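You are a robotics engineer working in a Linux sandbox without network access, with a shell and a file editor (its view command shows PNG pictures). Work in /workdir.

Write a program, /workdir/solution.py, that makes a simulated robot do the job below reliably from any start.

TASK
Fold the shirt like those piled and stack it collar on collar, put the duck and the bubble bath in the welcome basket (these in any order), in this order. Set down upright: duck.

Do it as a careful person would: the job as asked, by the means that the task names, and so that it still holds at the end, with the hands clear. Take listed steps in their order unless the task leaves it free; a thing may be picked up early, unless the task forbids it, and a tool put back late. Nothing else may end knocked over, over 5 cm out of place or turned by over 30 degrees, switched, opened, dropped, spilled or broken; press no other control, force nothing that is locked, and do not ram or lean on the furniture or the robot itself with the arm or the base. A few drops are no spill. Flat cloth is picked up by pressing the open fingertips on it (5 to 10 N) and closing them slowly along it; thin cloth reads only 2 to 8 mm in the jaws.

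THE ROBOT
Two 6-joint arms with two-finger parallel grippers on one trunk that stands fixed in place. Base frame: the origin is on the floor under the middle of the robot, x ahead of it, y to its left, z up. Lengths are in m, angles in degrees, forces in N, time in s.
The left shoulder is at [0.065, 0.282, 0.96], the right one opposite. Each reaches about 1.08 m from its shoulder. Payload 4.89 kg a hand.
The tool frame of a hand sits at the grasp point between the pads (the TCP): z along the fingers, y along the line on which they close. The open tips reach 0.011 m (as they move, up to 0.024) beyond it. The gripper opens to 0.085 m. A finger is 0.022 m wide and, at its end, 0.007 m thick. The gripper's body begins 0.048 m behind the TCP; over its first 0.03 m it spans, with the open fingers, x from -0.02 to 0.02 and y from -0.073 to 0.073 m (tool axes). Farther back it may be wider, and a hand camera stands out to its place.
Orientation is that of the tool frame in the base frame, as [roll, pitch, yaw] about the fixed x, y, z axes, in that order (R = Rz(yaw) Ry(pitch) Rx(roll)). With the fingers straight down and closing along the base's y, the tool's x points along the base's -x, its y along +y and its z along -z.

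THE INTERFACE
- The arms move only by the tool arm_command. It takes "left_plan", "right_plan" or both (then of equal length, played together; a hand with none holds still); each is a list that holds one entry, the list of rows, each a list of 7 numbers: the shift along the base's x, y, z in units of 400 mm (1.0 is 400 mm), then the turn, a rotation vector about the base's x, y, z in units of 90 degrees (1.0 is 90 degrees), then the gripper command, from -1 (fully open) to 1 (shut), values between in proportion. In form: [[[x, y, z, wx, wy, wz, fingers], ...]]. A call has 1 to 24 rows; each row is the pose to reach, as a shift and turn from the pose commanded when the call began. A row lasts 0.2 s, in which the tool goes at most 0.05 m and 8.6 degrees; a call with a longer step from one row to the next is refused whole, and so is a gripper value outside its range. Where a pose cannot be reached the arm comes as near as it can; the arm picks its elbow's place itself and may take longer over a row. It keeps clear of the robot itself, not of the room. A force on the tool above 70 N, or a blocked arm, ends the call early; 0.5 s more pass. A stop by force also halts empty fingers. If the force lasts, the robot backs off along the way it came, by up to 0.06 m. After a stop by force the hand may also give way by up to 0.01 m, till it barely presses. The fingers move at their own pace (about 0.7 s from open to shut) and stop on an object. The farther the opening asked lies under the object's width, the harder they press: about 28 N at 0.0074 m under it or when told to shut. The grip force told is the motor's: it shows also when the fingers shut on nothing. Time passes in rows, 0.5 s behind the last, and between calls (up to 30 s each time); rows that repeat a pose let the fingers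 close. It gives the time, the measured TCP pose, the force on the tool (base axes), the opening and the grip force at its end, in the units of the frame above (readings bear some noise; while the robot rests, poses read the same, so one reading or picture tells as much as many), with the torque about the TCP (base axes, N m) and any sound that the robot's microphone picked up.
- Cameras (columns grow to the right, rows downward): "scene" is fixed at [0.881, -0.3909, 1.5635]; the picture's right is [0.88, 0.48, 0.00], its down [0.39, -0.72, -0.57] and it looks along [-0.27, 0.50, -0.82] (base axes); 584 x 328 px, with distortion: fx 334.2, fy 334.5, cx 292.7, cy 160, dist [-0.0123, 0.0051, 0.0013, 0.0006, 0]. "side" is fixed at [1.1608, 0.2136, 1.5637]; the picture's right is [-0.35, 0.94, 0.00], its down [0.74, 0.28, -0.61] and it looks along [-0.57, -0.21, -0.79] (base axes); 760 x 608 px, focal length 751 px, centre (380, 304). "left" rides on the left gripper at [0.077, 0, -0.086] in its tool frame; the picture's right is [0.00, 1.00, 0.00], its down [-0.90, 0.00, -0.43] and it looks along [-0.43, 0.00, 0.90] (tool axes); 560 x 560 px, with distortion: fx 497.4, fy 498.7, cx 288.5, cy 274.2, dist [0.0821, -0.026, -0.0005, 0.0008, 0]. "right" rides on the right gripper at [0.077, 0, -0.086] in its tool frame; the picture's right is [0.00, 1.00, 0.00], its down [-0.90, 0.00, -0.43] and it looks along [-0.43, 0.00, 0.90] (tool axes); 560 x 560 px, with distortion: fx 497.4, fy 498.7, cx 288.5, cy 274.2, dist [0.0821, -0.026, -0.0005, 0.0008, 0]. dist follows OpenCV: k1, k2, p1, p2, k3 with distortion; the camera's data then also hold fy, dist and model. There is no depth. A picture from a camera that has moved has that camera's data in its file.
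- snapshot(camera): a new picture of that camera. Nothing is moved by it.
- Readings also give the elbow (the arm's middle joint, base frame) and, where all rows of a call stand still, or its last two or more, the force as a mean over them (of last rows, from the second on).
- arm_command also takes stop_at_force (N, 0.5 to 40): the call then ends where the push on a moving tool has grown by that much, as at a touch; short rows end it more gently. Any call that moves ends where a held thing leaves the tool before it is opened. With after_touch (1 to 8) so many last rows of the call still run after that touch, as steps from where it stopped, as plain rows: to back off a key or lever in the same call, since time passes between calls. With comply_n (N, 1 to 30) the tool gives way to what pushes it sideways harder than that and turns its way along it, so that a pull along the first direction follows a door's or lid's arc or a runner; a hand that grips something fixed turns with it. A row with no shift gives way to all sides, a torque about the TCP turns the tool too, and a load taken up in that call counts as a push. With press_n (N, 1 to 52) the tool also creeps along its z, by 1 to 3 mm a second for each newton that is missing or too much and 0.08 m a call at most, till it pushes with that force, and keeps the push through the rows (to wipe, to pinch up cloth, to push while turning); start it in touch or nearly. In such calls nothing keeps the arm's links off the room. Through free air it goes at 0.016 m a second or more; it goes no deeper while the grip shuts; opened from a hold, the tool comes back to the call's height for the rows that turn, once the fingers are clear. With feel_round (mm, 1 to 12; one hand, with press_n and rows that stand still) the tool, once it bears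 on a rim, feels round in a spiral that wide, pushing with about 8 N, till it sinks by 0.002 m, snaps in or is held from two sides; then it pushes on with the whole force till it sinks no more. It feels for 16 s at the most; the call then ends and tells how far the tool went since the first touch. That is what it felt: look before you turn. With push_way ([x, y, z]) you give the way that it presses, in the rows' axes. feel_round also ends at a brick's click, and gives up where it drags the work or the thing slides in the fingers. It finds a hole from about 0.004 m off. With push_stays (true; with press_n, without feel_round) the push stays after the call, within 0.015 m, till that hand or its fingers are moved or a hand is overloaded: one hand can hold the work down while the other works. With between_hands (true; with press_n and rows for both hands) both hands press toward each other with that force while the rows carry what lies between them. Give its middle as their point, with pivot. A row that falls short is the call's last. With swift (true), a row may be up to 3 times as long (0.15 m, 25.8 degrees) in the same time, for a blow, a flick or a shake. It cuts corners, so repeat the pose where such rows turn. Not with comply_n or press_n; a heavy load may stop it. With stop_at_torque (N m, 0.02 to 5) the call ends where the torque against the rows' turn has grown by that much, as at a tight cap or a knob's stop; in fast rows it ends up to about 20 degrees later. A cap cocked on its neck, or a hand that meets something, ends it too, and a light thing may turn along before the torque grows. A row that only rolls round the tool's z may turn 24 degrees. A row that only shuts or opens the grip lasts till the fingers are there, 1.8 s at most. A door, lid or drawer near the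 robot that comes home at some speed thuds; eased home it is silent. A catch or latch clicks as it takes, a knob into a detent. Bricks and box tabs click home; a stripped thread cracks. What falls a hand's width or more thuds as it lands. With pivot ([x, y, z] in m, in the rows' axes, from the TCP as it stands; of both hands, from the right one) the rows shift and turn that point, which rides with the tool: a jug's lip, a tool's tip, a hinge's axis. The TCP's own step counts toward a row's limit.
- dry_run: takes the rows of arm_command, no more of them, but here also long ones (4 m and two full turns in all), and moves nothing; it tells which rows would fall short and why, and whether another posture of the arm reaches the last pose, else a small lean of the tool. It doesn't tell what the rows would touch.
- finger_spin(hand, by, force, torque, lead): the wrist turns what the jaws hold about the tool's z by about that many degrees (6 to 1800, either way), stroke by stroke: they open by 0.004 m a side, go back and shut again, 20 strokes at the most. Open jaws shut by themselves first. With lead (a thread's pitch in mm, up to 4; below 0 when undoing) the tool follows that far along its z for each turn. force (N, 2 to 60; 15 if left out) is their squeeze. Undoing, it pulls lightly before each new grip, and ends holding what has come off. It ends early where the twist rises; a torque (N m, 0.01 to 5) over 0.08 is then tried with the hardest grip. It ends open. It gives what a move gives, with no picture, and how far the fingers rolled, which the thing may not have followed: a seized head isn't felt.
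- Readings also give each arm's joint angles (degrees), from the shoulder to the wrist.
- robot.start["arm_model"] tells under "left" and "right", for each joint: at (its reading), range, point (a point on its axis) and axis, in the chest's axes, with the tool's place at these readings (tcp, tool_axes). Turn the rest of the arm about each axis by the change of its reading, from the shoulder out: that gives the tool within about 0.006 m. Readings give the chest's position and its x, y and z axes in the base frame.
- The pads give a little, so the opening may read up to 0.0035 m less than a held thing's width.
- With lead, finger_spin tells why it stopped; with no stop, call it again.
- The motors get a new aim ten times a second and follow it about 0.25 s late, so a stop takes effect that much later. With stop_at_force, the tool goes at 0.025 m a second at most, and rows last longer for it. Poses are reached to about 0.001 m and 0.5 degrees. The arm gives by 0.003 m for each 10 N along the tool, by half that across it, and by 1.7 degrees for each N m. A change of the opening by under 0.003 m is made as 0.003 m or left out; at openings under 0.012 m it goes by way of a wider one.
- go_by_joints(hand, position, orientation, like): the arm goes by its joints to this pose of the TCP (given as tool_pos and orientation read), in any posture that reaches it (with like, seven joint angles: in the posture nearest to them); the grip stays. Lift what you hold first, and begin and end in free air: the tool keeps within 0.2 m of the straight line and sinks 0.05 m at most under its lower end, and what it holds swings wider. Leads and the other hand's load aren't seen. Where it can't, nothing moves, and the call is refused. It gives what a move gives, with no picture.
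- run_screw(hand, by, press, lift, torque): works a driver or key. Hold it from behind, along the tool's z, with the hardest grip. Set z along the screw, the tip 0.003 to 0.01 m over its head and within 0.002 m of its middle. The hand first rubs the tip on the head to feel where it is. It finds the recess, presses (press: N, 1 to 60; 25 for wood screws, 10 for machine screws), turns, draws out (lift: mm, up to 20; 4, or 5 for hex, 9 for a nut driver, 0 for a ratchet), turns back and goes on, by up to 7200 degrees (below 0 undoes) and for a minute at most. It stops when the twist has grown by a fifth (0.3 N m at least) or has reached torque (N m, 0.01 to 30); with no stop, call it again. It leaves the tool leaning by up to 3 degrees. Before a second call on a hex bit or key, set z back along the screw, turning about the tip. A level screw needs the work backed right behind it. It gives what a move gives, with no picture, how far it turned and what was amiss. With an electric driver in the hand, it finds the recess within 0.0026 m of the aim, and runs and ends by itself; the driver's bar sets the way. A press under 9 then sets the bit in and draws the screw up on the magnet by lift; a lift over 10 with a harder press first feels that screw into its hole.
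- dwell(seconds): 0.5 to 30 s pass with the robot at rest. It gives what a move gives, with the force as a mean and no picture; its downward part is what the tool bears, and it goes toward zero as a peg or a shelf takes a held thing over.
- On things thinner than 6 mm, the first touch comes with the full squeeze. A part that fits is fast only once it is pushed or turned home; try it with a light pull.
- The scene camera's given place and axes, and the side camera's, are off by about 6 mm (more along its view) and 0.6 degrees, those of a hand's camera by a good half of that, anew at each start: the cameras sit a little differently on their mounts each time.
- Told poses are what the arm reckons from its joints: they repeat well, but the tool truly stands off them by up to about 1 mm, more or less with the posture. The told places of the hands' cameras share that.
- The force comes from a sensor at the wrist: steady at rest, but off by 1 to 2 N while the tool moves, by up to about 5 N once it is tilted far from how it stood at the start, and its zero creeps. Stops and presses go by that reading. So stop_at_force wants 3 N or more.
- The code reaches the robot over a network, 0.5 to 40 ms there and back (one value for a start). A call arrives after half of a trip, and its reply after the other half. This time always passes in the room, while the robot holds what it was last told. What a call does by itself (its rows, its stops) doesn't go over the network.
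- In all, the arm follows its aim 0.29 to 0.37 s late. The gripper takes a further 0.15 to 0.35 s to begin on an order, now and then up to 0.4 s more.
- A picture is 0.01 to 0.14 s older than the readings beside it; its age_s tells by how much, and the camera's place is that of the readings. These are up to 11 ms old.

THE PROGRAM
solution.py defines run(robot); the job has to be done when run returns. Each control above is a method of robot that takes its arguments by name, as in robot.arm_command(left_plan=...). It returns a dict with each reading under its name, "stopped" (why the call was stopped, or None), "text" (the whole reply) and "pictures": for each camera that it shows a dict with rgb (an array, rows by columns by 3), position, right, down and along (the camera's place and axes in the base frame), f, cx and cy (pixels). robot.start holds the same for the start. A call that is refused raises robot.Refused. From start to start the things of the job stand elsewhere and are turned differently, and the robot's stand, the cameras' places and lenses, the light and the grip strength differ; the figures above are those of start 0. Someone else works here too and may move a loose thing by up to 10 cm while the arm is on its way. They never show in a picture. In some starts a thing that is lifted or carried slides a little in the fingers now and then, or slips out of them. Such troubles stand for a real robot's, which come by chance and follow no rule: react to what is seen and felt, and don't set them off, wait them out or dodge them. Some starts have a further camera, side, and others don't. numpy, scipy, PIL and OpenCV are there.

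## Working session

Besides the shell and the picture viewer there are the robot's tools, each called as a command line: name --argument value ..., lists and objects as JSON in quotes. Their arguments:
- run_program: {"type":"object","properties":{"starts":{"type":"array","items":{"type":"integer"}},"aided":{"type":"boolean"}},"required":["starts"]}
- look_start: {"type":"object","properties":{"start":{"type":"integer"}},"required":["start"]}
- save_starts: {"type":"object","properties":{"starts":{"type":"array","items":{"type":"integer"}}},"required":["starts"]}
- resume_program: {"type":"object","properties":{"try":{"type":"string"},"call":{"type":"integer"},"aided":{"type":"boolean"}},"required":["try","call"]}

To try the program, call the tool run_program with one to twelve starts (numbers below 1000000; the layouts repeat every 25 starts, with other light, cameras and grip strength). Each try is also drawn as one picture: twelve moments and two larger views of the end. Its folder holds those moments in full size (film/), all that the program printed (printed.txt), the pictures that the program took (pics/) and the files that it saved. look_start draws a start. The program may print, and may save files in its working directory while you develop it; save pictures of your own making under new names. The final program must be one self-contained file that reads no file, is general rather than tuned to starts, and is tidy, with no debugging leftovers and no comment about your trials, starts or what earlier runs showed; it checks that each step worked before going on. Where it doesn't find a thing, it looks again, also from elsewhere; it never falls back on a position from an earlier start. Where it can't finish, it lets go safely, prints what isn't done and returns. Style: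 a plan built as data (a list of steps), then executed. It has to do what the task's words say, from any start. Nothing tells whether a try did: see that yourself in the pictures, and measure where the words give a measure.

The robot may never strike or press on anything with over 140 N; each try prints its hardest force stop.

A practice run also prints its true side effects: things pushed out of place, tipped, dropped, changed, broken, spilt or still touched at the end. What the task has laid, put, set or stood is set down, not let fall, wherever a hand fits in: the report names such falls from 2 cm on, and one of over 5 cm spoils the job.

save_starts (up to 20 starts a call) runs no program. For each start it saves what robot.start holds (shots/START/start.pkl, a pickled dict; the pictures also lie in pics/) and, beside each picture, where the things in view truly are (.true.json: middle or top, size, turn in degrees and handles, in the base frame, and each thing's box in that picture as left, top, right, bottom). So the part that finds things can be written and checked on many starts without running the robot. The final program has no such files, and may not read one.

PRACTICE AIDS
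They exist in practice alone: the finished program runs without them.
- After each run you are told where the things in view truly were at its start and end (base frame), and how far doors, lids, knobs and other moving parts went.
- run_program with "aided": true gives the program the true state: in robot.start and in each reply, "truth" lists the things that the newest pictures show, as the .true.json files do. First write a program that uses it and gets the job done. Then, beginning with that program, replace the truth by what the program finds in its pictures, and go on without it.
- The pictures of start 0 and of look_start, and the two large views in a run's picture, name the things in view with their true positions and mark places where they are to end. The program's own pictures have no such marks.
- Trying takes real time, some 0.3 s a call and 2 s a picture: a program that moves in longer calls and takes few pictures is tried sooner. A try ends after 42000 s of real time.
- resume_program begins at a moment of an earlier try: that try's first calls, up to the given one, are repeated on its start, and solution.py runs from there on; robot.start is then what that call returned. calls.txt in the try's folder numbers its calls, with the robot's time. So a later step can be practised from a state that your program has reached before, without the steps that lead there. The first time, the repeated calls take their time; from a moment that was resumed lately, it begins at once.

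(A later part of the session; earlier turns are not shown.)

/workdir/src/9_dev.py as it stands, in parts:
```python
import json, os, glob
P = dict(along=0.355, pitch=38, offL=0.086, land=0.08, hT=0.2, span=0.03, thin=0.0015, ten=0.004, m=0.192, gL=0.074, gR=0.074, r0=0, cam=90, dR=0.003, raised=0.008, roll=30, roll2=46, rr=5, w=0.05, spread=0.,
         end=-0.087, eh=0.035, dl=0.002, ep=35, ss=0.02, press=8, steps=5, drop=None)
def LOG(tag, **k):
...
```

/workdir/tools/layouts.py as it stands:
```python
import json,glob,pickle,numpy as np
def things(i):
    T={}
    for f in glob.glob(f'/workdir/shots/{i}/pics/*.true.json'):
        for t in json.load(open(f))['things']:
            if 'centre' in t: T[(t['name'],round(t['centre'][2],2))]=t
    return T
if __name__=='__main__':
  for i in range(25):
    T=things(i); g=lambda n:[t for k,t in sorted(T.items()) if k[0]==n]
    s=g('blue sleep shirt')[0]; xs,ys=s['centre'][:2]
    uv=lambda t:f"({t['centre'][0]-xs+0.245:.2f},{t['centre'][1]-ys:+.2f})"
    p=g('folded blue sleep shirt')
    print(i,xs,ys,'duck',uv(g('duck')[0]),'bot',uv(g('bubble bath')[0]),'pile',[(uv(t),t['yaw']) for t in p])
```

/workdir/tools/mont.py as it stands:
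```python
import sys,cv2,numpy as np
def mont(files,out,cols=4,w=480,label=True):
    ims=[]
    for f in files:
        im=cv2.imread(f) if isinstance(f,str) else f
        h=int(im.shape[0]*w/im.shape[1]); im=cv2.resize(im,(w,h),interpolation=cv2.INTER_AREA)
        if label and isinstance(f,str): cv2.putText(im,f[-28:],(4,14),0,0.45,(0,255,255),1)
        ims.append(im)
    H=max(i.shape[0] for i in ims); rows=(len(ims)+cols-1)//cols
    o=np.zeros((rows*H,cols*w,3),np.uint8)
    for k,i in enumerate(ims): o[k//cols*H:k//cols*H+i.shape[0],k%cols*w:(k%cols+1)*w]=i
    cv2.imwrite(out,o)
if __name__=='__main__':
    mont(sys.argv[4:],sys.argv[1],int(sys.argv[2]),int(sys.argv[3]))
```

```bash
cd /workdir && python3 - <<'E'
import re
s=open('src/9_dev.py').read()
s=s.replace("gL=0.074, gR=0.074, r0=0, cam=90, dR=0.003, raised=0.008, roll=30, roll2=46, rr=5, w=0.05, spread=0.,","gL=0.054, gR=0.047, r0=0, cam=90, dR=0.005, raised=0.008, roll=36, roll2=50, rr=0, w=0.05, spread=0.002,")
s=s.replace("end=-0.087","end=-0.089").replace("steps=5","steps=7")
open('src/9_dev.py','w').write(s)
E
echo "{}" > keyed.txt; cat src/*.py > solution.py; cat tools/mock.py | head -80; OMP_NUM_THREADS=1 timeout 550 python3 tools/mock.py 2>&1 | tail -30
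```

```text
import os,sys,json,glob,io,contextlib; sys.path.insert(0,'/workdir/tools')
from geo import *
from layouts import things
import pickle
def build():
    G={}; exec(''.join(open(f).read() for f in sorted(glob.glob('/workdir/src/*.py'))),G); return G
class Mock:
    class Refused(Exception): pass
    def __init__(s,i,G,pile_yaw=0):
        s.G=G; d=pickle.load(open(f'/workdir/shots/{i}/start.pkl','rb')); s.start={k:v for k,v in d.items() if k!='truth'}
        T=things(i); g=lambda n:[t for k,t in sorted(T.items()) if k[0]==n]; F=G['Frame']
        s.xs,s.ys=g('blue sleep shirt')[0]['centre'][:2]; s.B=F(s.xs+0.005,s.ys+0.4,0)
        s.th={'duck':F(*g('duck')[0]['centre'][:2],g('duck')[0]['yaw']-90),'bubble bath':F(*g('bubble bath')[0]['centre'][:2],0)}
        s.pile=F(s.xs-0.245+0.17+0.08*(i%3==0),s.ys-0.345,pile_yaw); s.p={h:np.array(d[h+'_tool_pos']) for h in BASE}; s.R={h:Rot.from_euler('xyz',d[h+'_orientation'],degrees=True) for h in BASE}; s.w={h:0.085 for h in BASE}
        s.held=None; s.log={}; s.step=''; s.n=0; s.roll={'duck':0,'bubble bath':0}; s.rows=0
    def note(s,k,v):
        if v<s.log.get(k,(9e9,))[0]: s.log[k]=(v,s.step+':'+str(s.n))
    def snapshot(s,camera): return {'pictures':{camera:None}}
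    def arm_command(s,left_plan=None,right_plan=None,**o):
        plans={h:p[0] for h,p in (('left',left_plan),('right',right_plan)) if p}; p0,R0=dict(s.p),dict(s.R); s.n+=1; stop=None; F=s.G['Frame']
        for k in range(len(next(iter(plans.values())))):
            s.rows+=1
            for h in plans:
                r=np.array(plans[h][k]); p=p0[h]+0.4*r[:3]; R=Rot.from_rotvec(r[3:6]*np.pi/2)*R0[h]
                assert np.linalg.norm(p-s.p[h])<=0.05 and (R*s.R[h].inv()).magnitude()<=np.radians(8.6)
                s.p[h],s.R[h],s.w[h]=p,R,(1-r[6])/2*0.085
            C={}
            for h in BASE:
                m,roll,L=arm(h,s.p[h],s.R[h]); c,nf=cloud(s.p[h],s.R[h],s.w[h]); C[h]=np.vstack([c[::3]]+[a+(b-a)*t for a,b in zip(L,L[1:]) for t in np.linspace(0,1,6)]),len(c[::3])
                if h not in plans: continue
                s.note('reach'+h[0],m); s.note('roll',(175-abs(roll))/1000); s.note('table',c[nf:,2].min()-0.74); s.note('basket',basket_clear(c,np.array(s.B[:2])))
                if h=='right': s.note('wall',min(L[1][1]-0.05,L[0][1]-0.065,c[:,1].min())-(s.ys-0.475))
                for n,f in s.th.items():
                    if n==s.held or np.hypot(*(s.p[h][:2]-f[:2]))<0.015: continue
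                    r,H=(0.03,0.054) if n=='duck' else (0.017,0.092); H+=0.007*(f.distance(s.B)<0.1)
                    s.note('thing',np.hypot(np.maximum(np.hypot(*(c[:,:2]-f[:2]).T)-r,0),np.maximum(c[:,2]-0.74-H,0)).min())
            (A,na),(B,nb)=C['left'],C['right']; D=np.linalg.norm(A[:,None]-B[None],axis=-1); D[na:]-=0.05; D[:,nb:]-=0.05; s.note('self',D.min())
            if 'stop_at_force' in o and s.step in('fetch_pile','return_pile') and s.p['right'][2]<0.74+0.052+0.02*(s.step=='return_pile'): stop='as was asked'; break
        if 'press_n' in o and s.step in('fetch_pile','return_pile'):
            z=s.R['right'].apply([0,0,1]); s.pile=F(*s.p['right'][:2],(lambda y:y)(np.degrees(np.arctan2(z[1],z[0]))+90))
        out={'stopped':stop}
        for h in BASE:
            f=0
            for n,t in s.th.items():
                W=0.045 if n=='duck' else 0.034
                if n=='duck' and s.w[h]>0.05 and (s.held==n and s.along or s.held is None and abs(s.R[h].apply([0,1,0])@s.G['unit'](t.yaw))>0.8): W=0.06
                if h in plans and s.step in('make_room','fill_basket'):
                    if s.held==n and s.w[h]>W:
                        s.held=None; y=s.R[h].apply([0,1,0]); s.th[n]=F(*s.p[h][:2],t.yaw+np.degrees(np.arctan2(y[1],y[0]))-s.y0)
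                        if s.R[h].apply([0,0,1])@s.z0<0.1: s.roll[n]=0
                    elif s.held is None and s.w[h]<W and np.hypot(*(s.p[h][:2]-t[:2]))<0.02 and s.p[h][2]<0.82: s.held=n; s.along=W>0.05; y=s.R[h].apply([0,1,0]); s.y0=np.degrees(np.arctan2(y[1],y[0])); s.z0=s.R[h].apply([0,0,1]); s.note('picks',0); s.picks=getattr(s,'picks','')+n[0]+h[0].upper()+'*'*s.along+' '
                    if s.held==n: f=20
            out.update({h+'_tool_pos':s.p[h],h+'_orientation':s.R[h].as_euler('xyz',degrees=True),h+'_width':max(s.w[h],0.004),h+'_gripper_force':f,h+'_ft_force':[0,0,0]})
        return out
def trial(i,pile_yaw=0,prep=None,only=None):
    G=build(); m=Mock(i,G,pile_yaw); F,Rc=G['Frame'],G['Rectangle']
    if prep: prep(m,G)
    G['P'].update(eval(os.environ.get('V','{}')))
    G['see_shirt']=lambda p,n,pl:G['Shirt'](F(m.xs-0.205,m.ys-0.0065,2),0.4,0.3); G['see_table_edge']=lambda p,h:m.xs-0.245; G['see_basket']=lambda p,n:m.B
    G['see_folded']=lambda p,n,r,h:Rc(n.moved(turn=1.5),0.39,0.172) if r>0.25 else Rc(m.pile,0.195,0.18)
    G['see_thing']=lambda p,t,n,r,b:G['Sighting'](m.th[t.name],[x for x in t.rests if x.roll==m.roll[t.name]][0],0.007*(m.th[t.name].distance(m.B)<0.1))
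    job=G['Job'](m); buf=io.StringIO()
    with contextlib.redirect_stdout(buf):
        for name,st,_ in G['PLAN']:
            if only and st.__name__ not in only: continue
            m.step=st.__name__; m.n=0; st(job)
            if m.step=='find_shirt': geo=np.round([job.lane.y-job.hem.y,job.station.y,job.station.yaw],3)
    lim=dict(reachl=0.012,reachr=0.012,roll=0.006,table=0.015,basket=0.01,wall=0.025,thing=0.01,self=float(os.environ.get("SELF",0.03)))
    return '%d (%.3f %.3f) %s %s%s rows %d '%(i,m.xs,m.ys,geo.tolist(),getattr(m,'picks',''),'RETRY' if 'Another' in buf.getvalue() else '',m.rows)+' '.join('%s %.0f@%s'%(k,1000*v,w) for k,(v,w) in m.log.items() if k in lim and v<lim[k])
if __name__=='__main__':
    from multiprocessing import Pool
    for l in Pool().starmap(trial,[(i,(-25,35)[i%2]) for i in (eval(sys.argv[1]) if len(sys.argv)>1 else range(25))]): print(l)
0 (0.845 -0.185) [0.045, -0.353, 12.617] dL dL bL  rows 578 self 23@fold_onto_pile:2
1 (0.895 -0.335) [0.113, -0.455, 33.0] dL bL  rows 576 self 23@fold_onto_pile:3
2 (0.895 -0.335) [0.113, -0.455, 33.0] bL bL dL  rows 631 basket 10@fill_basket:28 self 23@fold_onto_pile:2
3 (0.895 -0.235) [0.053, -0.411, 27.226] bL bL dL  rows 614 basket 8@fill_basket:28 self 23@fold_onto_pile:2 reachr -2@fetch_pile:2
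4 (0.845 -0.185) [0.045, -0.353, 12.617] bL bL dL  rows 584 basket 8@fill_basket:28 self 23@fold_onto_pile:3
5 (0.895 -0.235) [0.053, -0.411, 27.226] dL dL bL  rows 599 self 23@fold_onto_pile:3
6 (0.895 -0.285) [0.083, -0.434, 30.399] dL dL bL  rows 606 self 23@fold_onto_pile:2 reachr -4@fetch_pile:2
7 (0.845 -0.135) [0.045, -0.299, 10.0] dL dL bL  rows 591 self 23@fold_onto_pile:2
8 (0.845 -0.235) [0.053, -0.403, 19.295] bL dL bL  rows 574 self 23@fold_onto_pile:3
9 (0.895 -0.235) [0.053, -0.411, 27.226] bR dL bL  rows 655 self 23@fold_onto_pile:3 reachr -2@fetch_pile:2
10 (0.845 -0.285) [0.083, -0.427, 22.468] dL bL  rows 539 self 23@fold_onto_pile:2
11 (0.895 -0.285) [0.083, -0.434, 30.399] dL dL bL  rows 613 self 23@fold_onto_pile:3
12 (0.845 -0.185) [0.045, -0.353, 12.617] bL dL  rows 523 basket 8@fill_basket:28 self 23@fold_onto_pile:2
13 (0.895 -0.335) [0.113, -0.455, 33.0] bL dL bL  rows 625 self 23@fold_onto_pile:3
14 (0.845 -0.185) [0.045, -0.353, 12.617] bL dL bL  rows 576 self 23@fold_onto_pile:3
15 (0.895 -0.185) [0.045, -0.363, 20.548] bL dL  rows 540 basket 2@fill_basket:23 self 23@fold_onto_pile:3 reachr -1@return_pile:6
16 (0.895 -0.135) [0.045, -0.303, 12.617] dL bL  rows 513 self 21@fold_sides:6 reachr 7@fold_sides:8
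17 (0.895 -0.285) [0.083, -0.434, 30.399] bL dL bL  rows 608 self 23@fold_onto_pile:2
18 (0.845 -0.185) [0.045, -0.353, 12.617] dL bL  rows 524 self 23@fold_onto_pile:2
19 (0.845 -0.185) [0.045, -0.353, 12.617] dL bL  rows 519 self 23@fold_onto_pile:2
20 (0.845 -0.335) [0.113, -0.45, 25.64] dL bL  rows 552 self 23@fold_onto_pile:2
21 (0.895 -0.285) [0.083, -0.434, 30.399] dR dL bL  rows 650 self 23@fold_onto_pile:3 reachr -4@fetch_pile:2
22 (0.845 -0.285) [0.083, -0.427, 22.468] bR dL bL  rows 627 self 23@fold_onto_pile:2
23 (0.895 -0.285) [0.083, -0.434, 30.399] dL bL  rows 553 self 23@fold_onto_pile:2
24 (0.895 -0.285) [0.083, -0.434, 30.399] bR dL bL  rows 637 self 23@fold_onto_pile:2 reachr -4@fetch_pile:2
```

```bash
cd /workdir && cat tools/rep.py; cat tools/calls.py; cat tools/pick.py; ls runs | tail -15; ls runs/029_start2026
```

```text
import sys,glob,json,os; sys.path.insert(0,'/workdir/tools')
import numpy as np,cv2
from mont import mont
def loc(F,p): d=np.array(p[:2])-F[:2]; c,s=np.cos(np.radians(F[2])),np.sin(np.radians(F[2])); return np.array([c*d[0]+s*d[1],-s*d[0]+c*d[1]])*1000
fmt=lambda v:'%d,%d'%tuple(np.round(v))
mode=sys.argv[1]; ims=[]
for r in sorted(sum([glob.glob(f'runs/{a}*') for a in sys.argv[2:]],[])):
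    if not os.path.exists(r+'/log.jsonl'): print(r,'no log'); continue
    Lg=[json.loads(l) for l in open(r+'/log.jsonl')]; g=lambda t:[e for e in Lg if e['tag']==t]; o=[r[5:].replace('_start',':'),str(g('P')[0]['v']).replace("'",'').replace(' ','').replace('0.0','.')[:44]]
    if 'p' in mode:
        for e in Lg:
            if e['tag']=='aim': o.append('>(%.3f %.3f %.0f/%.0f)'%(*e['aim'],e['goal'][2]))
            if e['tag'] in('pile','stack'): S=e['slabs']; o.append('(%.3f %.3f %.0f)'%tuple(e['seen'][:3])+('b'+fmt(loc(S[0],S[1])) if len(S)>1 else ''))
    if 'n' in mode:
        for e in g('strip')[-1:]: o.append('strip %.0f'%(1000*e['seen'][4]))
        for e in g('w')[-1:]: o.append('w'+fmt(np.array(e['w'])*1000))
        for e in g('stack')[-1:]:
            o.append('seen %.0fx%.0f'%(1000*e['seen'][3],1000*e['seen'][4]))
            if e['slabs'] and e['shirt']:
                F=e['slabs'][0]; t=e['shirt'][0]; C=sorted([loc(F,c) for c in t['corners']],key=lambda c:(c[0]<0,c[1]<0)); H=[loc(F,c) for c in t['own_corners']]
                o+=['C',*map(fmt,C),'neck',fmt(loc(F,t['neck'])),'hem',fmt(H[0]),fmt(H[1]),'top %.0f'%(1000*t['top_z']-780)]
    txt=open(r+'/printed.txt').read(); o+=[l for l in txt.splitlines() if l.startswith(('Could','Another','Traceback'))]
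    print(*o)
    for tag in ('strip',)*('s' in mode)+('stack',)*('i' in mode):
        f=sorted(glob.glob(r+f'/dev_{tag}*.png')); 
        for x in (f if 'a' in mode and tag=='stack' else f[-1:]) or [None]:
            im=cv2.imread(x) if x else np.zeros((400,400,3),np.uint8); cv2.putText(im,o[0],(4,22),0,0.7,(0,0,255),2); ims.append(im)
if ims: mont(ims,'v/a.png',4 if len(ims)<=8 else 6,300 if len(ims)<=8 else 250)
import sys,json,numpy as np
r,a,b=sys.argv[1],float(sys.argv[2]),float(sys.argv[3]); t=0
for l in open(f'runs/{r}/log.jsonl'):
    e=json.loads(l)
    if e['tag']=='c':
        t=e['t']
        if a<=t<=b: print('%.1f n%d'%(t,e['n']),*[x[:5] for x in e['o']],*['%s %.3f %.3f %.3f F%.0f,%.0f,%.0f w%.1f'%(h,*e[h][:2],e[h][2]-0.74,*e[h][3:6],1000*e[h][6]) for h in 'lr' if h in e],(e['st'] or '')[11:50])
    elif a<=t<=b and e['tag'] in('survey','shirt'): print(e['tag'],json.loads(l,parse_float=lambda x:round(float(x),3))[{'survey':'s','shirt':'shirt'}[e['tag']]])
import sys,glob,cv2; sys.path.insert(0,'/workdir/tools')
from mont import mont
import numpy as np
ims=[]
for a in sys.argv[2:]:
    r,ks=a.split(':')
    for k in ks.split(','):
        f=glob.glob(f'runs/{r}/film/{int(k[1:]):02d}_*') if k[0]=='f' else sorted(glob.glob(f'runs/{r}/pics/*_right.png'))[int(k[1:]):][:1] if k[0]=='r' else sorted(glob.glob(f'runs/{r}/pics/*_left.png'))[int(k[1:]):][:1] if k[0]=='l' else glob.glob(f'runs/{r}/{k}.png')
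        im=cv2.imread(f[0]); im=np.clip(im*(190/np.percentile(im,95)),0,255).astype(np.uint8); s=max(im.shape[:2]); o=np.zeros((s,s,3),np.uint8); o[:im.shape[0],:im.shape[1]]=im
        cv2.putText(o,r[9:]+' '+f[0].split('/')[-1][:-4],(4,30),0,1,(0,0,255),2); ims.append(o)
mont(ims,'v/a.png',int(sys.argv[1]),1280//int(sys.argv[1]))
028_start2009
028_start2010
028_start2011
029_start2026
029_start2035
029_start2037
029_start2040
029_start2041
029_start2043
029_start2044
029_start2045
029_start2048
029_start2051
029_start2060
029_start2062
calls.txt
dev_stack0.png
dev_strip0.png
film
film.png
log.jsonl
pics
printed.txt
solution.py
```

run_program --starts '[1012,2011,3001,3002,3003,3006,3009,3013,3015,3016,3021,3024]' --aided true

```text
start 1012: the program ran to its end; ended at 178 s after 122 calls; force stops 0; side effects: none; picture: runs/030_start1012/film.png
truly, at the start (base frame, m): blue sleep shirt middle [0.845, -0.185, 0.742], its own corners (two of the hem, then the upper outer ends) [[0.635, -0.041, 0.742], [0.645, -0.342, 0.743], [0.954, -0.411, 0.743], [0.938, 0.049, 0.743]], the middle of its top edge [1.025, -0.179, 0.742], 100% lying open; duck middle [0.663, 0.242, 0.767], turned 98.0 degrees; welcome basket top [0.85, 0.215, 0.747], turned 0.0 degrees; bubble bath middle [0.642, 0.161, 0.786], turned 108.0 degrees; welcome basket middle [0.85, 0.215, 0.775], turned 0.0 degrees
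truly, at the end (base frame, m): blue sleep shirt middle [0.778, -0.518, 0.794], its own corners (two of the hem, then the upper outer ends) [[0.867, -0.491, 0.79], [0.838, -0.578, 0.793], [0.818, -0.552, 0.787], [0.819, -0.544, 0.791]], the middle of its top edge [0.885, -0.529, 0.782], 30% lying open; duck middle [0.827, 0.195, 0.774], turned 131.0 degrees; welcome basket top [0.85, 0.215, 0.747], turned 0.0 degrees; bubble bath middle [0.847, 0.257, 0.793], turned 37.0 degrees
The shirt is on its pile; the duck and the bubble bath stand in the basket.

start 2011: the program ran to its end; ended at 232 s after 153 calls; force stops 0; side effects: none; picture: runs/030_start2011/film.png
truly, at the start (base frame, m): blue sleep shirt middle [0.895, -0.285, 0.742], its own corners (two of the hem, then the upper outer ends) [[0.685, -0.141, 0.742], [0.695, -0.442, 0.743], [1.004, -0.511, 0.743], [0.988, -0.051, 0.743]], the middle of its top edge [1.075, -0.279, 0.742], 100% lying open; duck middle [0.715, -0.027, 0.767], turned 94.0 degrees; welcome basket top [0.9, 0.115, 0.747], turned 0.0 degrees; bubble bath middle [0.702, 0.166, 0.786], turned 139.0 degrees; welcome basket middle [0.9, 0.115, 0.775], turned 0.0 degrees
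truly, at the end (base frame, m): blue sleep shirt middle [0.769, -0.634, 0.793], its own corners (two of the hem, then the upper outer ends) [[0.838, -0.583, 0.793], [0.84, -0.662, 0.786], [0.81, -0.626, 0.785], [0.82, -0.651, 0.798]], the middle of its top edge [0.877, -0.62, 0.782], 30% lying open; duck middle [0.914, 0.089, 0.774], turned 34.0 degrees; welcome basket top [0.9, 0.115, 0.747], turned 0.0 degrees; bubble bath middle [0.894, 0.153, 0.793], turned 79.0 degrees
The shirt is on its pile; the duck and the bubble bath stand in the basket.

start 3001: the program ran to its end; ended at 471 s after 379 calls; force stops 0; side effects: none; picture: runs/030_start3001/film.png
truly, at the start (base frame, m): blue sleep shirt middle [0.895, -0.335, 0.742], its own corners (two of the hem, then the upper outer ends) [[0.685, -0.191, 0.742], [0.695, -0.492, 0.743], [1.004, -0.561, 0.743], [0.988, -0.101, 0.743]], the middle of its top edge [1.075, -0.329, 0.742], 100% lying open; duck middle [0.736, 0.114, 0.767], turned -62.0 degrees; welcome basket top [0.9, 0.065, 0.747], turned 0.0 degrees; bubble bath middle [0.719, 0.004, 0.786], turned 97.0 degrees
truly, at the end (base frame, m): blue sleep shirt middle [0.775, -0.65, 0.794], its own corners (two of the hem, then the upper outer ends) [[0.843, -0.605, 0.796], [0.854, -0.683, 0.791], [0.841, -0.682, 0.791], [0.829, -0.664, 0.797]], the middle of its top edge [0.873, -0.62, 0.783], 29% lying open; duck middle [0.877, 0.05, 0.774], turned -51.0 degrees; welcome basket top [0.9, 0.065, 0.747], turned 0.0 degrees; bubble bath middle [0.903, 0.112, 0.793], turned 33.0 degrees
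Another go at the duck: a hand fell 0.232 m short of its goal.
Another go at the duck: something is under the fingers.
Another go at the duck: something is under the fingers.
Another go at the duck: something is under the fingers.
Another go at the duck: something is under the fingers.
Another go at the duck: something is under the fingers.
Another go at the duck: something is under the fingers.
Another go at the duck: something is under the fingers.
Another go at the duck: something is under the fingers.
Another go at the duck: something is under the fingers.
Could not stand the duck and the bubble bath in the basket: the duck is not in its place.
Another go at the duck: something is under the fingers.
Another go at the duck: something is under the fingers.
Another go at the duck: something is under the fingers.
The shirt is on its pile; the duck and the bubble bath stand in the basket.

start 3002: the program ran to its end; ended at 330 s after 232 calls; force stops 0; side effects: bath duck on the floor; child basket was pushed out of place; child basket was dropped, not set down; picture: runs/030_start3002/film.png
truly, at the start (base frame, m): blue sleep shirt middle [0.895, -0.335, 0.742], its own corners (two of the hem, then the upper outer ends) [[0.685, -0.191, 0.742], [0.695, -0.492, 0.743], [1.004, -0.561, 0.743], [0.988, -0.101, 0.743]], the middle of its top edge [1.075, -0.329, 0.742], 100% lying open; duck middle [0.739, 0.105, 0.767], turned 159.0 degrees; welcome basket top [0.9, 0.065, 0.747], turned 0.0 degrees; bubble bath middle [0.756, -0.046, 0.786], turned 45.0 degrees; welcome basket middle [0.9, 0.065, 0.775], turned 0.0 degrees
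truly, at the end (base frame, m): blue sleep shirt middle [0.803, -0.678, 0.793], its own corners (two of the hem, then the upper outer ends) [[0.901, -0.628, 0.783], [0.876, -0.728, 0.791], [0.853, -0.695, 0.785], [0.838, -0.716, 0.806]], the middle of its top edge [0.901, -0.69, 0.782], 29% lying open; duck middle [-0.37, 0.761, 0.018], turned -66.0 degrees; welcome basket top [0.777, -0.081, 0.007], turned -132.0 degrees; bubble bath middle [0.732, -0.096, 0.757], turned 143.0 degrees
Another go at the bubble bath: stopped in row 7 (left hand): the held thing left the tool; the commanded pose is now the measured one.
Another go at the bubble bath: something is under the fingers.
Could not stand the duck and the bubble bath in the basket: the basket is nowhere to be seen.
Could not stand the duck and the bubble bath in the basket: the basket is nowhere to be seen.
Could not stand the duck and the bubble bath in the basket: the basket is nowhere to be seen.
Could not stand the duck and the bubble bath in the basket: the basket is nowhere to be seen.
Could not stand the duck and the bubble bath in the basket: the basket is nowhere to be seen.
Not done: stand the duck and the bubble bath in the basket.

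start 3003: the program ran to its end; ended at 214 s after 143 calls; force stops 0; side effects: none; picture: runs/030_start3003/film.png
truly, at the start (base frame, m): blue sleep shirt middle [0.895, -0.235, 0.742], its own corners (two of the hem, then the upper outer ends) [[0.685, -0.091, 0.742], [0.695, -0.392, 0.743], [1.004, -0.461, 0.743], [0.988, -0.001, 0.743]], the middle of its top edge [1.075, -0.229, 0.742], 100% lying open; duck middle [0.742, 0.147, 0.767], turned -22.0 degrees; welcome basket top [0.9, 0.165, 0.747], turned 0.0 degrees; bubble bath middle [0.793, 0.016, 0.786], turned 163.0 degrees; folded blue sleep shirt middle [0.861, -0.578, 0.77], turned -113.0 degrees
truly, at the end (base frame, m): blue sleep shirt middle [0.849, -0.569, 0.793], its own corners (two of the hem, then the upper outer ends) [[0.946, -0.547, 0.795], [0.909, -0.637, 0.79], [0.879, -0.588, 0.787], [0.879, -0.616, 0.797]], the middle of its top edge [0.945, -0.595, 0.782], 29% lying open; duck middle [0.873, 0.146, 0.774], turned -37.0 degrees; welcome basket top [0.9, 0.165, 0.747], turned 0.0 degrees; bubble bath middle [0.892, 0.203, 0.793], turned 98.0 degrees
The shirt is on its pile; the duck and the bubble bath stand in the basket.

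start 3006: the program ran to its end; ended at 220 s after 143 calls; force stops 0; side effects: none; picture: runs/030_start3006/film.png
truly, at the start (base frame, m): blue sleep shirt middle [0.895, -0.285, 0.742], its own corners (two of the hem, then the upper outer ends) [[0.685, -0.141, 0.742], [0.695, -0.442, 0.743], [1.004, -0.511, 0.743], [0.988, -0.051, 0.743]], the middle of its top edge [1.075, -0.279, 0.742], 100% lying open; duck middle [0.743, 0.021, 0.767], turned -68.0 degrees; welcome basket top [0.9, 0.115, 0.747], turned 0.0 degrees; bubble bath middle [0.715, 0.182, 0.786], turned -29.0 degrees
truly, at the end (base frame, m): blue sleep shirt middle [0.806, -0.621, 0.794], its own corners (two of the hem, then the upper outer ends) [[0.883, -0.563, 0.791], [0.881, -0.654, 0.791], [0.854, -0.631, 0.786], [0.846, -0.655, 0.8]], the middle of its top edge [0.91, -0.612, 0.782], 29% lying open; duck middle [0.91, 0.091, 0.774], turned -138.0 degrees; welcome basket top [0.9, 0.115, 0.747], turned 0.0 degrees; bubble bath middle [0.892, 0.154, 0.793], turned -91.0 degrees
The shirt is on its pile; the duck and the bubble bath stand in the basket.

start 3009: the program ran to its end; ended at 212 s after 144 calls; force stops 0; side effects: none; picture: runs/030_start3009/film.png
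truly, at the start (base frame, m): blue sleep shirt middle [0.895, -0.235, 0.742], its own corners (two of the hem, then the upper outer ends) [[0.685, -0.091, 0.742], [0.695, -0.392, 0.743], [1.004, -0.461, 0.743], [0.988, -0.001, 0.743]], the middle of its top edge [1.075, -0.229, 0.742], 100% lying open; duck middle [0.75, 0.258, 0.767], turned 177.0 degrees; welcome basket top [0.9, 0.165, 0.747], turned 0.0 degrees; bubble bath middle [0.793, -0.055, 0.786], turned -92.0 degrees; welcome basket middle [0.9, 0.165, 0.775], turned 0.0 degrees
truly, at the end (base frame, m): blue sleep shirt middle [0.803, -0.573, 0.794], its own corners (two of the hem, then the upper outer ends) [[0.858, -0.503, 0.792], [0.891, -0.587, 0.789], [0.856, -0.574, 0.793], [0.86, -0.569, 0.8]], the middle of its top edge [0.893, -0.515, 0.782], 30% lying open; duck middle [0.917, 0.142, 0.774], turned -144.0 degrees; welcome basket top [0.9, 0.165, 0.747], turned 0.0 degrees; bubble bath middle [0.896, 0.202, 0.793], turned -114.0 degrees
The shirt is on its pile; the duck and the bubble bath stand in the basket.

start 3013: the program ran to its end; ended at 339 s after 255 calls; force stops 0; side effects: none; picture: runs/030_start3013/film.png
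truly, at the start (base frame, m): blue sleep shirt middle [0.895, -0.335, 0.742], its own corners (two of the hem, then the upper outer ends) [[0.685, -0.191, 0.742], [0.695, -0.492, 0.743], [1.004, -0.561, 0.743], [0.988, -0.101, 0.743]], the middle of its top edge [1.075, -0.329, 0.742], 100% lying open; duck middle [0.658, 0.085, 0.767], turned -153.0 degrees; welcome basket top [0.9, 0.065, 0.747], turned 0.0 degrees; bubble bath middle [0.725, -0.05, 0.786], turned -5.0 degrees; welcome basket middle [0.9, 0.065, 0.775], turned 0.0 degrees; folded blue sleep shirt middle [0.798, -0.664, 0.77], turned -96.0 degrees
truly, at the end (base frame, m): blue sleep shirt middle [0.783, -0.66, 0.794], its own corners (two of the hem, then the upper outer ends) [[0.857, -0.636, 0.789], [0.85, -0.726, 0.791], [0.83, -0.696, 0.786], [0.83, -0.689, 0.798]], the middle of its top edge [0.889, -0.662, 0.782], 30% lying open; duck middle [0.872, 0.042, 0.774], turned -54.0 degrees; welcome basket top [0.9, 0.065, 0.747], turned 0.0 degrees; bubble bath middle [0.899, 0.107, 0.793], turned -84.0 degrees
Another go at the duck: a hand fell 0.242 m short of its goal.
Another go at the duck: something is under the fingers.
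Another go at the duck: something is under the fingers.
Another go at the duck: something is under the fingers.
The shirt is on its pile; the duck and the bubble bath stand in the basket.

start 3015: the program ran to its end; ended at 186 s after 122 calls; force stops 0; side effects: none; picture: runs/030_start3015/film.png
truly, at the start (base frame, m): blue sleep shirt middle [0.895, -0.185, 0.742], its own corners (two of the hem, then the upper outer ends) [[0.685, -0.041, 0.742], [0.695, -0.342, 0.743], [1.004, -0.411, 0.743], [0.988, 0.049, 0.743]], the middle of its top edge [1.075, -0.179, 0.742], 100% lying open; duck middle [0.745, 0.24, 0.767], turned 178.0 degrees; welcome basket top [0.9, 0.215, 0.747], turned 0.0 degrees; bubble bath middle [0.721, 0.131, 0.786], turned 128.0 degrees; welcome basket middle [0.9, 0.215, 0.775], turned 0.0 degrees
truly, at the end (base frame, m): blue sleep shirt middle [0.817, -0.538, 0.793], its own corners (two of the hem, then the upper outer ends) [[0.881, -0.493, 0.791], [0.89, -0.576, 0.791], [0.864, -0.552, 0.786], [0.862, -0.533, 0.793]], the middle of its top edge [0.925, -0.545, 0.782], 30% lying open; duck middle [0.906, 0.198, 0.774], turned 135.0 degrees; welcome basket top [0.9, 0.215, 0.747], turned 0.0 degrees; bubble bath middle [0.894, 0.262, 0.793], turned 74.0 degrees
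The shirt is on its pile; the duck and the bubble bath stand in the basket.

start 3016: the program ran to its end; ended at 185 s after 122 calls; force stops 0; side effects: none; picture: runs/030_start3016/film.png
truly, at the start (base frame, m): blue sleep shirt middle [0.895, -0.135, 0.742], its own corners (two of the hem, then the upper outer ends) [[0.685, 0.009, 0.742], [0.695, -0.292, 0.743], [1.004, -0.361, 0.743], [0.988, 0.099, 0.743]], the middle of its top edge [1.075, -0.129, 0.742], 100% lying open; duck middle [0.749, 0.211, 0.767], turned -83.0 degrees; welcome basket top [0.9, 0.265, 0.747], turned 0.0 degrees; bubble bath middle [0.745, 0.371, 0.786], turned -9.0 degrees
truly, at the end (base frame, m): blue sleep shirt middle [0.814, -0.481, 0.794], its own corners (two of the hem, then the upper outer ends) [[0.855, -0.391, 0.789], [0.905, -0.49, 0.788], [0.871, -0.481, 0.786], [0.855, -0.46, 0.785]], the middle of its top edge [0.897, -0.421, 0.782], 31% lying open; duck middle [0.919, 0.254, 0.774], turned -133.0 degrees; welcome basket top [0.9, 0.265, 0.747], turned 0.0 degrees; bubble bath middle [0.891, 0.311, 0.793], turned -76.0 degrees
The shirt is on its pile; the duck and the bubble bath stand in the basket.

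start 3021: the program ran to its end; ended at 224 s after 146 calls; force stops 0; side effects: none; picture: runs/030_start3021/film.png
truly, at the start (base frame, m): blue sleep shirt middle [0.895, -0.285, 0.742], its own corners (two of the hem, then the upper outer ends) [[0.685, -0.141, 0.742], [0.695, -0.442, 0.743], [1.004, -0.511, 0.743], [0.988, -0.051, 0.743]], the middle of its top edge [1.075, -0.279, 0.742], 100% lying open; duck middle [0.846, -0.077, 0.767], turned 127.0 degrees; welcome basket top [0.9, 0.115, 0.747], turned 0.0 degrees; bubble bath middle [0.748, 0.146, 0.786], turned 172.0 degrees
truly, at the end (base frame, m): blue sleep shirt middle [0.886, -0.628, 0.794], its own corners (two of the hem, then the upper outer ends) [[0.967, -0.576, 0.782], [0.961, -0.664, 0.79], [0.927, -0.62, 0.785], [0.934, -0.669, 0.794]], the middle of its top edge [0.99, -0.608, 0.782], 29% lying open; duck middle [0.916, 0.088, 0.774], turned 42.0 degrees; welcome basket top [0.9, 0.115, 0.747], turned 0.0 degrees; bubble bath middle [0.894, 0.153, 0.793], turned 110.0 degrees
The shirt is on its pile; the duck and the bubble bath stand in the basket.

start 3024: the program ran to its end; ended at 228 s after 145 calls; force stops 0; side effects: none; picture: runs/030_start3024/film.png
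truly, at the start (base frame, m): blue sleep shirt middle [0.895, -0.285, 0.742], its own corners (two of the hem, then the upper outer ends) [[0.685, -0.141, 0.742], [0.695, -0.442, 0.743], [1.004, -0.511, 0.743], [0.988, -0.051, 0.743]], the middle of its top edge [1.075, -0.279, 0.742], 100% lying open; duck middle [0.704, 0.139, 0.767], turned -126.0 degrees; welcome basket top [0.9, 0.115, 0.747], turned 0.0 degrees; bubble bath middle [0.82, -0.076, 0.786], turned 69.0 degrees; folded blue sleep shirt middle [0.817, -0.614, 0.77], turned -87.0 degrees; folded blue sleep shirt middle [0.824, -0.621, 0.75], turned -89.0 degrees
truly, at the end (base frame, m): blue sleep shirt middle [0.803, -0.608, 0.797], its own corners (two of the hem, then the upper outer ends) [[0.883, -0.563, 0.787], [0.875, -0.653, 0.791], [0.849, -0.59, 0.791], [0.857, -0.628, 0.802]], the middle of its top edge [0.899, -0.603, 0.782], 27% lying open; duck middle [0.917, 0.089, 0.774], turned -137.0 degrees; welcome basket top [0.9, 0.115, 0.747], turned 0.0 degrees; bubble bath middle [0.896, 0.152, 0.793], turned 41.0 degrees
The shirt is on its pile; the duck and the bubble bath stand in the basket.
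```

```bash
cd /workdir && python3 tools/rep.py ni 030; python3 tools/calls.py 030_start3001 125 215
```

```text
030:1012 {} strip 184 w7,6 seen 206x186 C 84,91 93,-78 -88,81 -87,-87 neck 97,8 hem 73,42 59,-48 top 39
030:2011 {} strip 170 w7,8 seen 208x180 C 78,86 93,-84 -95,72 -94,-84 neck 93,-7 hem 59,35 50,-43 top 43
030:3001 {} strip 182 w8,8 seen 207x189 C 72,93 84,-87 -94,76 -93,-93 neck 87,4 hem 61,25 55,-54 top 42 Another go at the duck: a hand fell 0.232 m short of its goal. Another go at the duck: something is under the fingers. Another go at the duck: something is under the fingers. Another go at the duck: something is under the fingers. Another go at the duck: something is under the fingers. Another go at the duck: something is under the fingers. Another go at the duck: something is under the fingers. Another go at the duck: something is under the fingers. Another go at the duck: something is under the fingers. Another go at the duck: something is under the fingers. Could not stand the duck and the bubble bath in the basket: the duck is not in its place. Another go at the duck: something is under the fingers. Another go at the duck: something is under the fingers. Another go at the duck: something is under the fingers.
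030:3002 {} strip 179 w7,7 seen 199x203 C 75,78 56,-116 -91,76 -99,-85 neck 84,-16 hem 81,46 61,-55 top 37 Another go at the bubble bath: stopped in row 7 (left hand): the held thing left the tool; the commanded pose is now the measured one. Another go at the bubble bath: something is under the fingers. Could not stand the duck and the bubble bath in the basket: the basket is nowhere to be seen. Could not stand the duck and the bubble bath in the basket: the basket is nowhere to be seen. Could not stand the duck and the bubble bath in the basket: the basket is nowhere to be seen. Could not stand the duck and the bubble bath in the basket: the basket is nowhere to be seen. Could not stand the duck and the bubble bath in the basket: the basket is nowhere to be seen.
030:3003 {} strip 172 w8,7 seen 201x192 C 80,79 75,-96 -87,79 -95,-82 neck 87,-2 hem 74,45 65,-52 top 39
030:3006 {} strip 176 w7,7 seen 206x187 C 82,84 71,-92 -95,80 -98,-83 neck 89,1 hem 65,52 58,-39 top 37
030:3009 {} strip 175 w7,7 seen 206x183 C 84,88 82,-84 -89,84 -103,-75 neck 91,2 hem 67,31 52,-58 top 39
030:3013 {} strip 183 w8,7 seen 211x189 C 85,86 85,-78 -95,84 -96,-76 neck 91,1 hem 58,26 54,-64 top 39 Another go at the duck: a hand fell 0.242 m short of its goal. Another go at the duck: something is under the fingers. Another go at the duck: something is under the fingers. Another go at the duck: something is under the fingers.
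030:3015 {} strip 184 w8,8 seen 207x193 C 74,95 87,-91 -92,84 -96,-92 neck 94,-9 hem 50,43 59,-40 top 45
030:3016 {} strip 184 w6,7 seen 209x207 C 68,103 87,-85 -88,81 -88,-89 neck 90,1 hem 72,49 58,-61 top 40
030:3021 {} strip 180 w5,8 seen 205x185 C 88,76 79,-92 -94,72 -95,-88 neck 90,3 hem 71,38 54,-49 top 41
030:3024 {} strip 171 w7,7 seen 191x183 C 77,85 78,-93 -83,71 -92,-82 neck 85,-9 hem 73,32 57,-57 top 44
126.7 n10 r 0.500 -0.251 0.337 F-0,-0,-2 w85.3 
128.9 n8 l 0.702 0.025 0.406 F0,0,0 w84.8 
129.8 n1 l 0.703 0.026 0.406 F0,0,-0 w84.8 
131.0 n1 l 0.703 0.026 0.406 F0,-0,-0 w84.8 
132.9 n6 l 0.731 0.115 0.196 F0,-0,-0 w84.8 
134.5 n3 l 0.714 0.003 0.196 F-0,0,-1 w84.8 
survey [[[0.733, 0.116, 210.0], 0, 0.0], [[0.716, 0.007, 0.0], 0, 0.0]]
136.9 n8 l 0.732 0.117 0.187 F0,0,-1 w69.9 
138.5 n3 l 0.732 0.113 0.088 F0,0,-0 w67.2 
141.6 n12 stop_ l 0.733 0.113 0.027 F0,0,0 w67.2 
143.8 n1 l 0.733 0.113 0.028 F0,0,-0 w44.8 
147.5 n15 l 0.916 0.040 0.112 F0,0,-0 w44.8 
148.5 n2 l 0.916 0.040 0.054 F0,-0,0 w44.8 
150.3 n6 stop_ l 0.916 0.040 0.034 F0,0,1 w44.8 row 6 (left hand): the force on the too
151.6 n1 l 0.916 0.040 0.034 F0,0,0 w63.2 
152.8 n3 l 0.916 0.040 0.154 F0,0,-1 w63.2 
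153.7 n1 r 0.500 -0.252 0.337 F-0,-0,-0 w85.3 
155.9 n8 l 0.703 0.025 0.410 F1,0,-0 w85.3 
156.8 n1 l 0.704 0.025 0.410 F1,-0,-0 w85.3 
158.0 n1 l 0.704 0.025 0.410 F0,-0,0 w85.3 
160.2 n7 l 0.917 0.032 0.200 F0,-0,-1 w85.3 
162.1 n5 l 0.715 0.004 0.200 F1,0,-1 w85.3 
survey [[[0.914, 0.032, 140.0], 110, 0.007], [[0.716, 0.007, 0.0], 0, 0.0]]
163.5 n3 l 0.716 0.006 0.190 F-0,1,0 w69.9 
164.7 n2 l 0.715 0.006 0.120 F0,-0,-0 w55.9 
167.9 n13 stop_ l 0.716 0.006 0.060 F0,0,-0 w55.9 
170.0 n1 l 0.716 0.006 0.060 F0,0,0 w31.6 
173.2 n13 l 0.901 0.111 0.145 F0,-1,-1 w31.6 
174.3 n2 l 0.900 0.111 0.087 F0,-0,-1 w31.6 
176.1 n6 stop_ l 0.901 0.111 0.067 F0,-0,1 w31.6 row 6 (left hand): the force on the too
177.6 n1 l 0.901 0.111 0.067 F0,-0,0 w50.0 
178.8 n3 l 0.901 0.111 0.187 F0,-0,-1 w50.0 
179.6 n1 r 0.500 -0.252 0.337 F0,0,-1 w85.3 
182.5 n11 l 0.703 0.026 0.410 F1,-0,-0 w85.3 
183.4 n1 l 0.703 0.027 0.410 F0,0,-0 w85.3 
184.6 n1 l 0.703 0.026 0.410 F0,0,-0 w85.3 
186.8 n7 l 0.918 0.031 0.199 F0,-0,-1 w85.3 
188.2 n2 l 0.899 0.110 0.200 F-0,0,-0 w85.3 
survey [[[0.914, 0.032, 140.0], 110, 0.007], [[0.897, 0.111, 0.0], 0, 0.007]]
190.9 n9 l 0.910 0.042 0.191 F1,1,-0 w69.9 
193.4 n3 l 0.914 0.039 0.097 F0,1,-0 w82.4 
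196.4 n12 stop_ l 0.915 0.038 0.037 F0,0,0 w82.4 
198.8 n1 l 0.915 0.038 0.037 F0,0,-0 w55.6 
200.0 n12 l 0.913 0.039 0.105 F0,1,-1 w55.6 
203.7 n9 stop_ l 0.914 0.039 0.037 F1,1,1 w55.6 row 9 (left hand): the force on the too
204.9 n1 l 0.914 0.039 0.037 F1,0,0 w70.5 
206.2 n4 l 0.912 0.040 0.129 F1,1,-0 w70.5 
207.0 n1 r 0.500 -0.252 0.337 F-1,0,-1 w85.3 
209.6 n8 l 0.703 0.026 0.410 F1,-1,-0 w83.2 
210.4 n1 l 0.703 0.026 0.410 F0,-1,-1 w83.2 
211.6 n1 l 0.703 0.026 0.410 F1,-1,-1 w83.2 
213.8 n7 l 0.911 0.050 0.200 F0,0,-1 w83.2 
```

View /workdir/v/a.png

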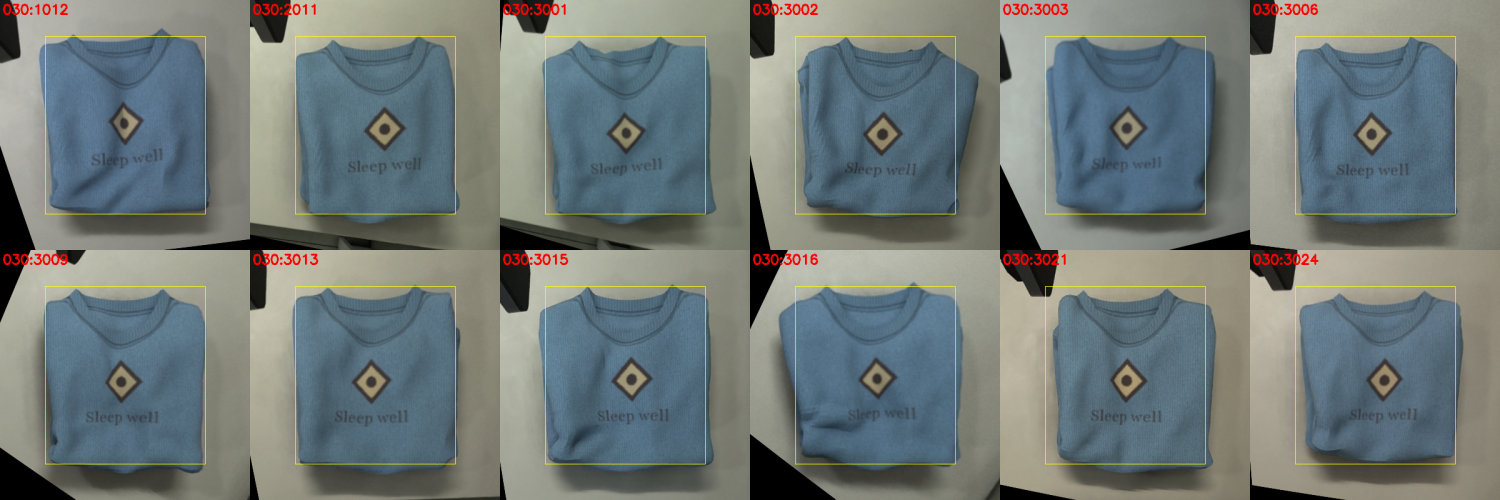

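```bash
cd /workdir && ls runs/030_start3001/pics | grep -c left.png; python3 tools/calls.py 030_start3013 150 260 | grep -n survey; python3 tools/calls.py 030_start3002 0 400 | grep survey; python3 tools/pick.py 4 030_start3001:l15,l16,l17,l18,l19,l20,l21,l22
```

```text
113
4:survey [[[0.657, 0.082, 120.0], 0, 0.0], [[0.714, 0.027, 0.0], 0, 0.0]]
20:survey [[[0.913, 0.033, 120.0], 0, 0.007], [[0.714, 0.026, 0.0], 0, 0.0]]
36:survey [[[0.913, 0.025, 140.0], 110, 0.007], [[0.893, 0.099, 0.0], 0, 0.007]]
51:survey [[[0.912, 0.028, 130.0], 110, 0.007], [[0.894, 0.099, 0.0], 0, 0.007]]
62:survey [[[0.912, 0.029, 130.0], 110, 0.007], [[0.894, 0.1, 0.0], 0, 0.007]]
survey [[[0.738, 0.109, 70.0], 0, 0.0], [[0.754, -0.042, 0.0], 0, 0.0]]
survey [[[0.738, 0.108, 70.0], 0, 0.0], [[0.74, 0.031, 0.0], 0, 0.0]]
survey [[[0.737, 0.108, 70.0], 0, 0.0], [[0.74, 0.031, 0.0], 0, 0.0]]
survey [[[0.738, 0.108, 70.0], 0, 0.0], [[0.804, -0.015, 40.0], 90, 0.0]]
survey [[[0.918, 0.045, 300.0], 0, 0.007], [[0.804, -0.016, 40.0], 90, 0.0]]
survey [[[0.913, 0.042, 300.0], 0, 0.007], [[0.804, -0.016, 40.0], 90, 0.0]]
```

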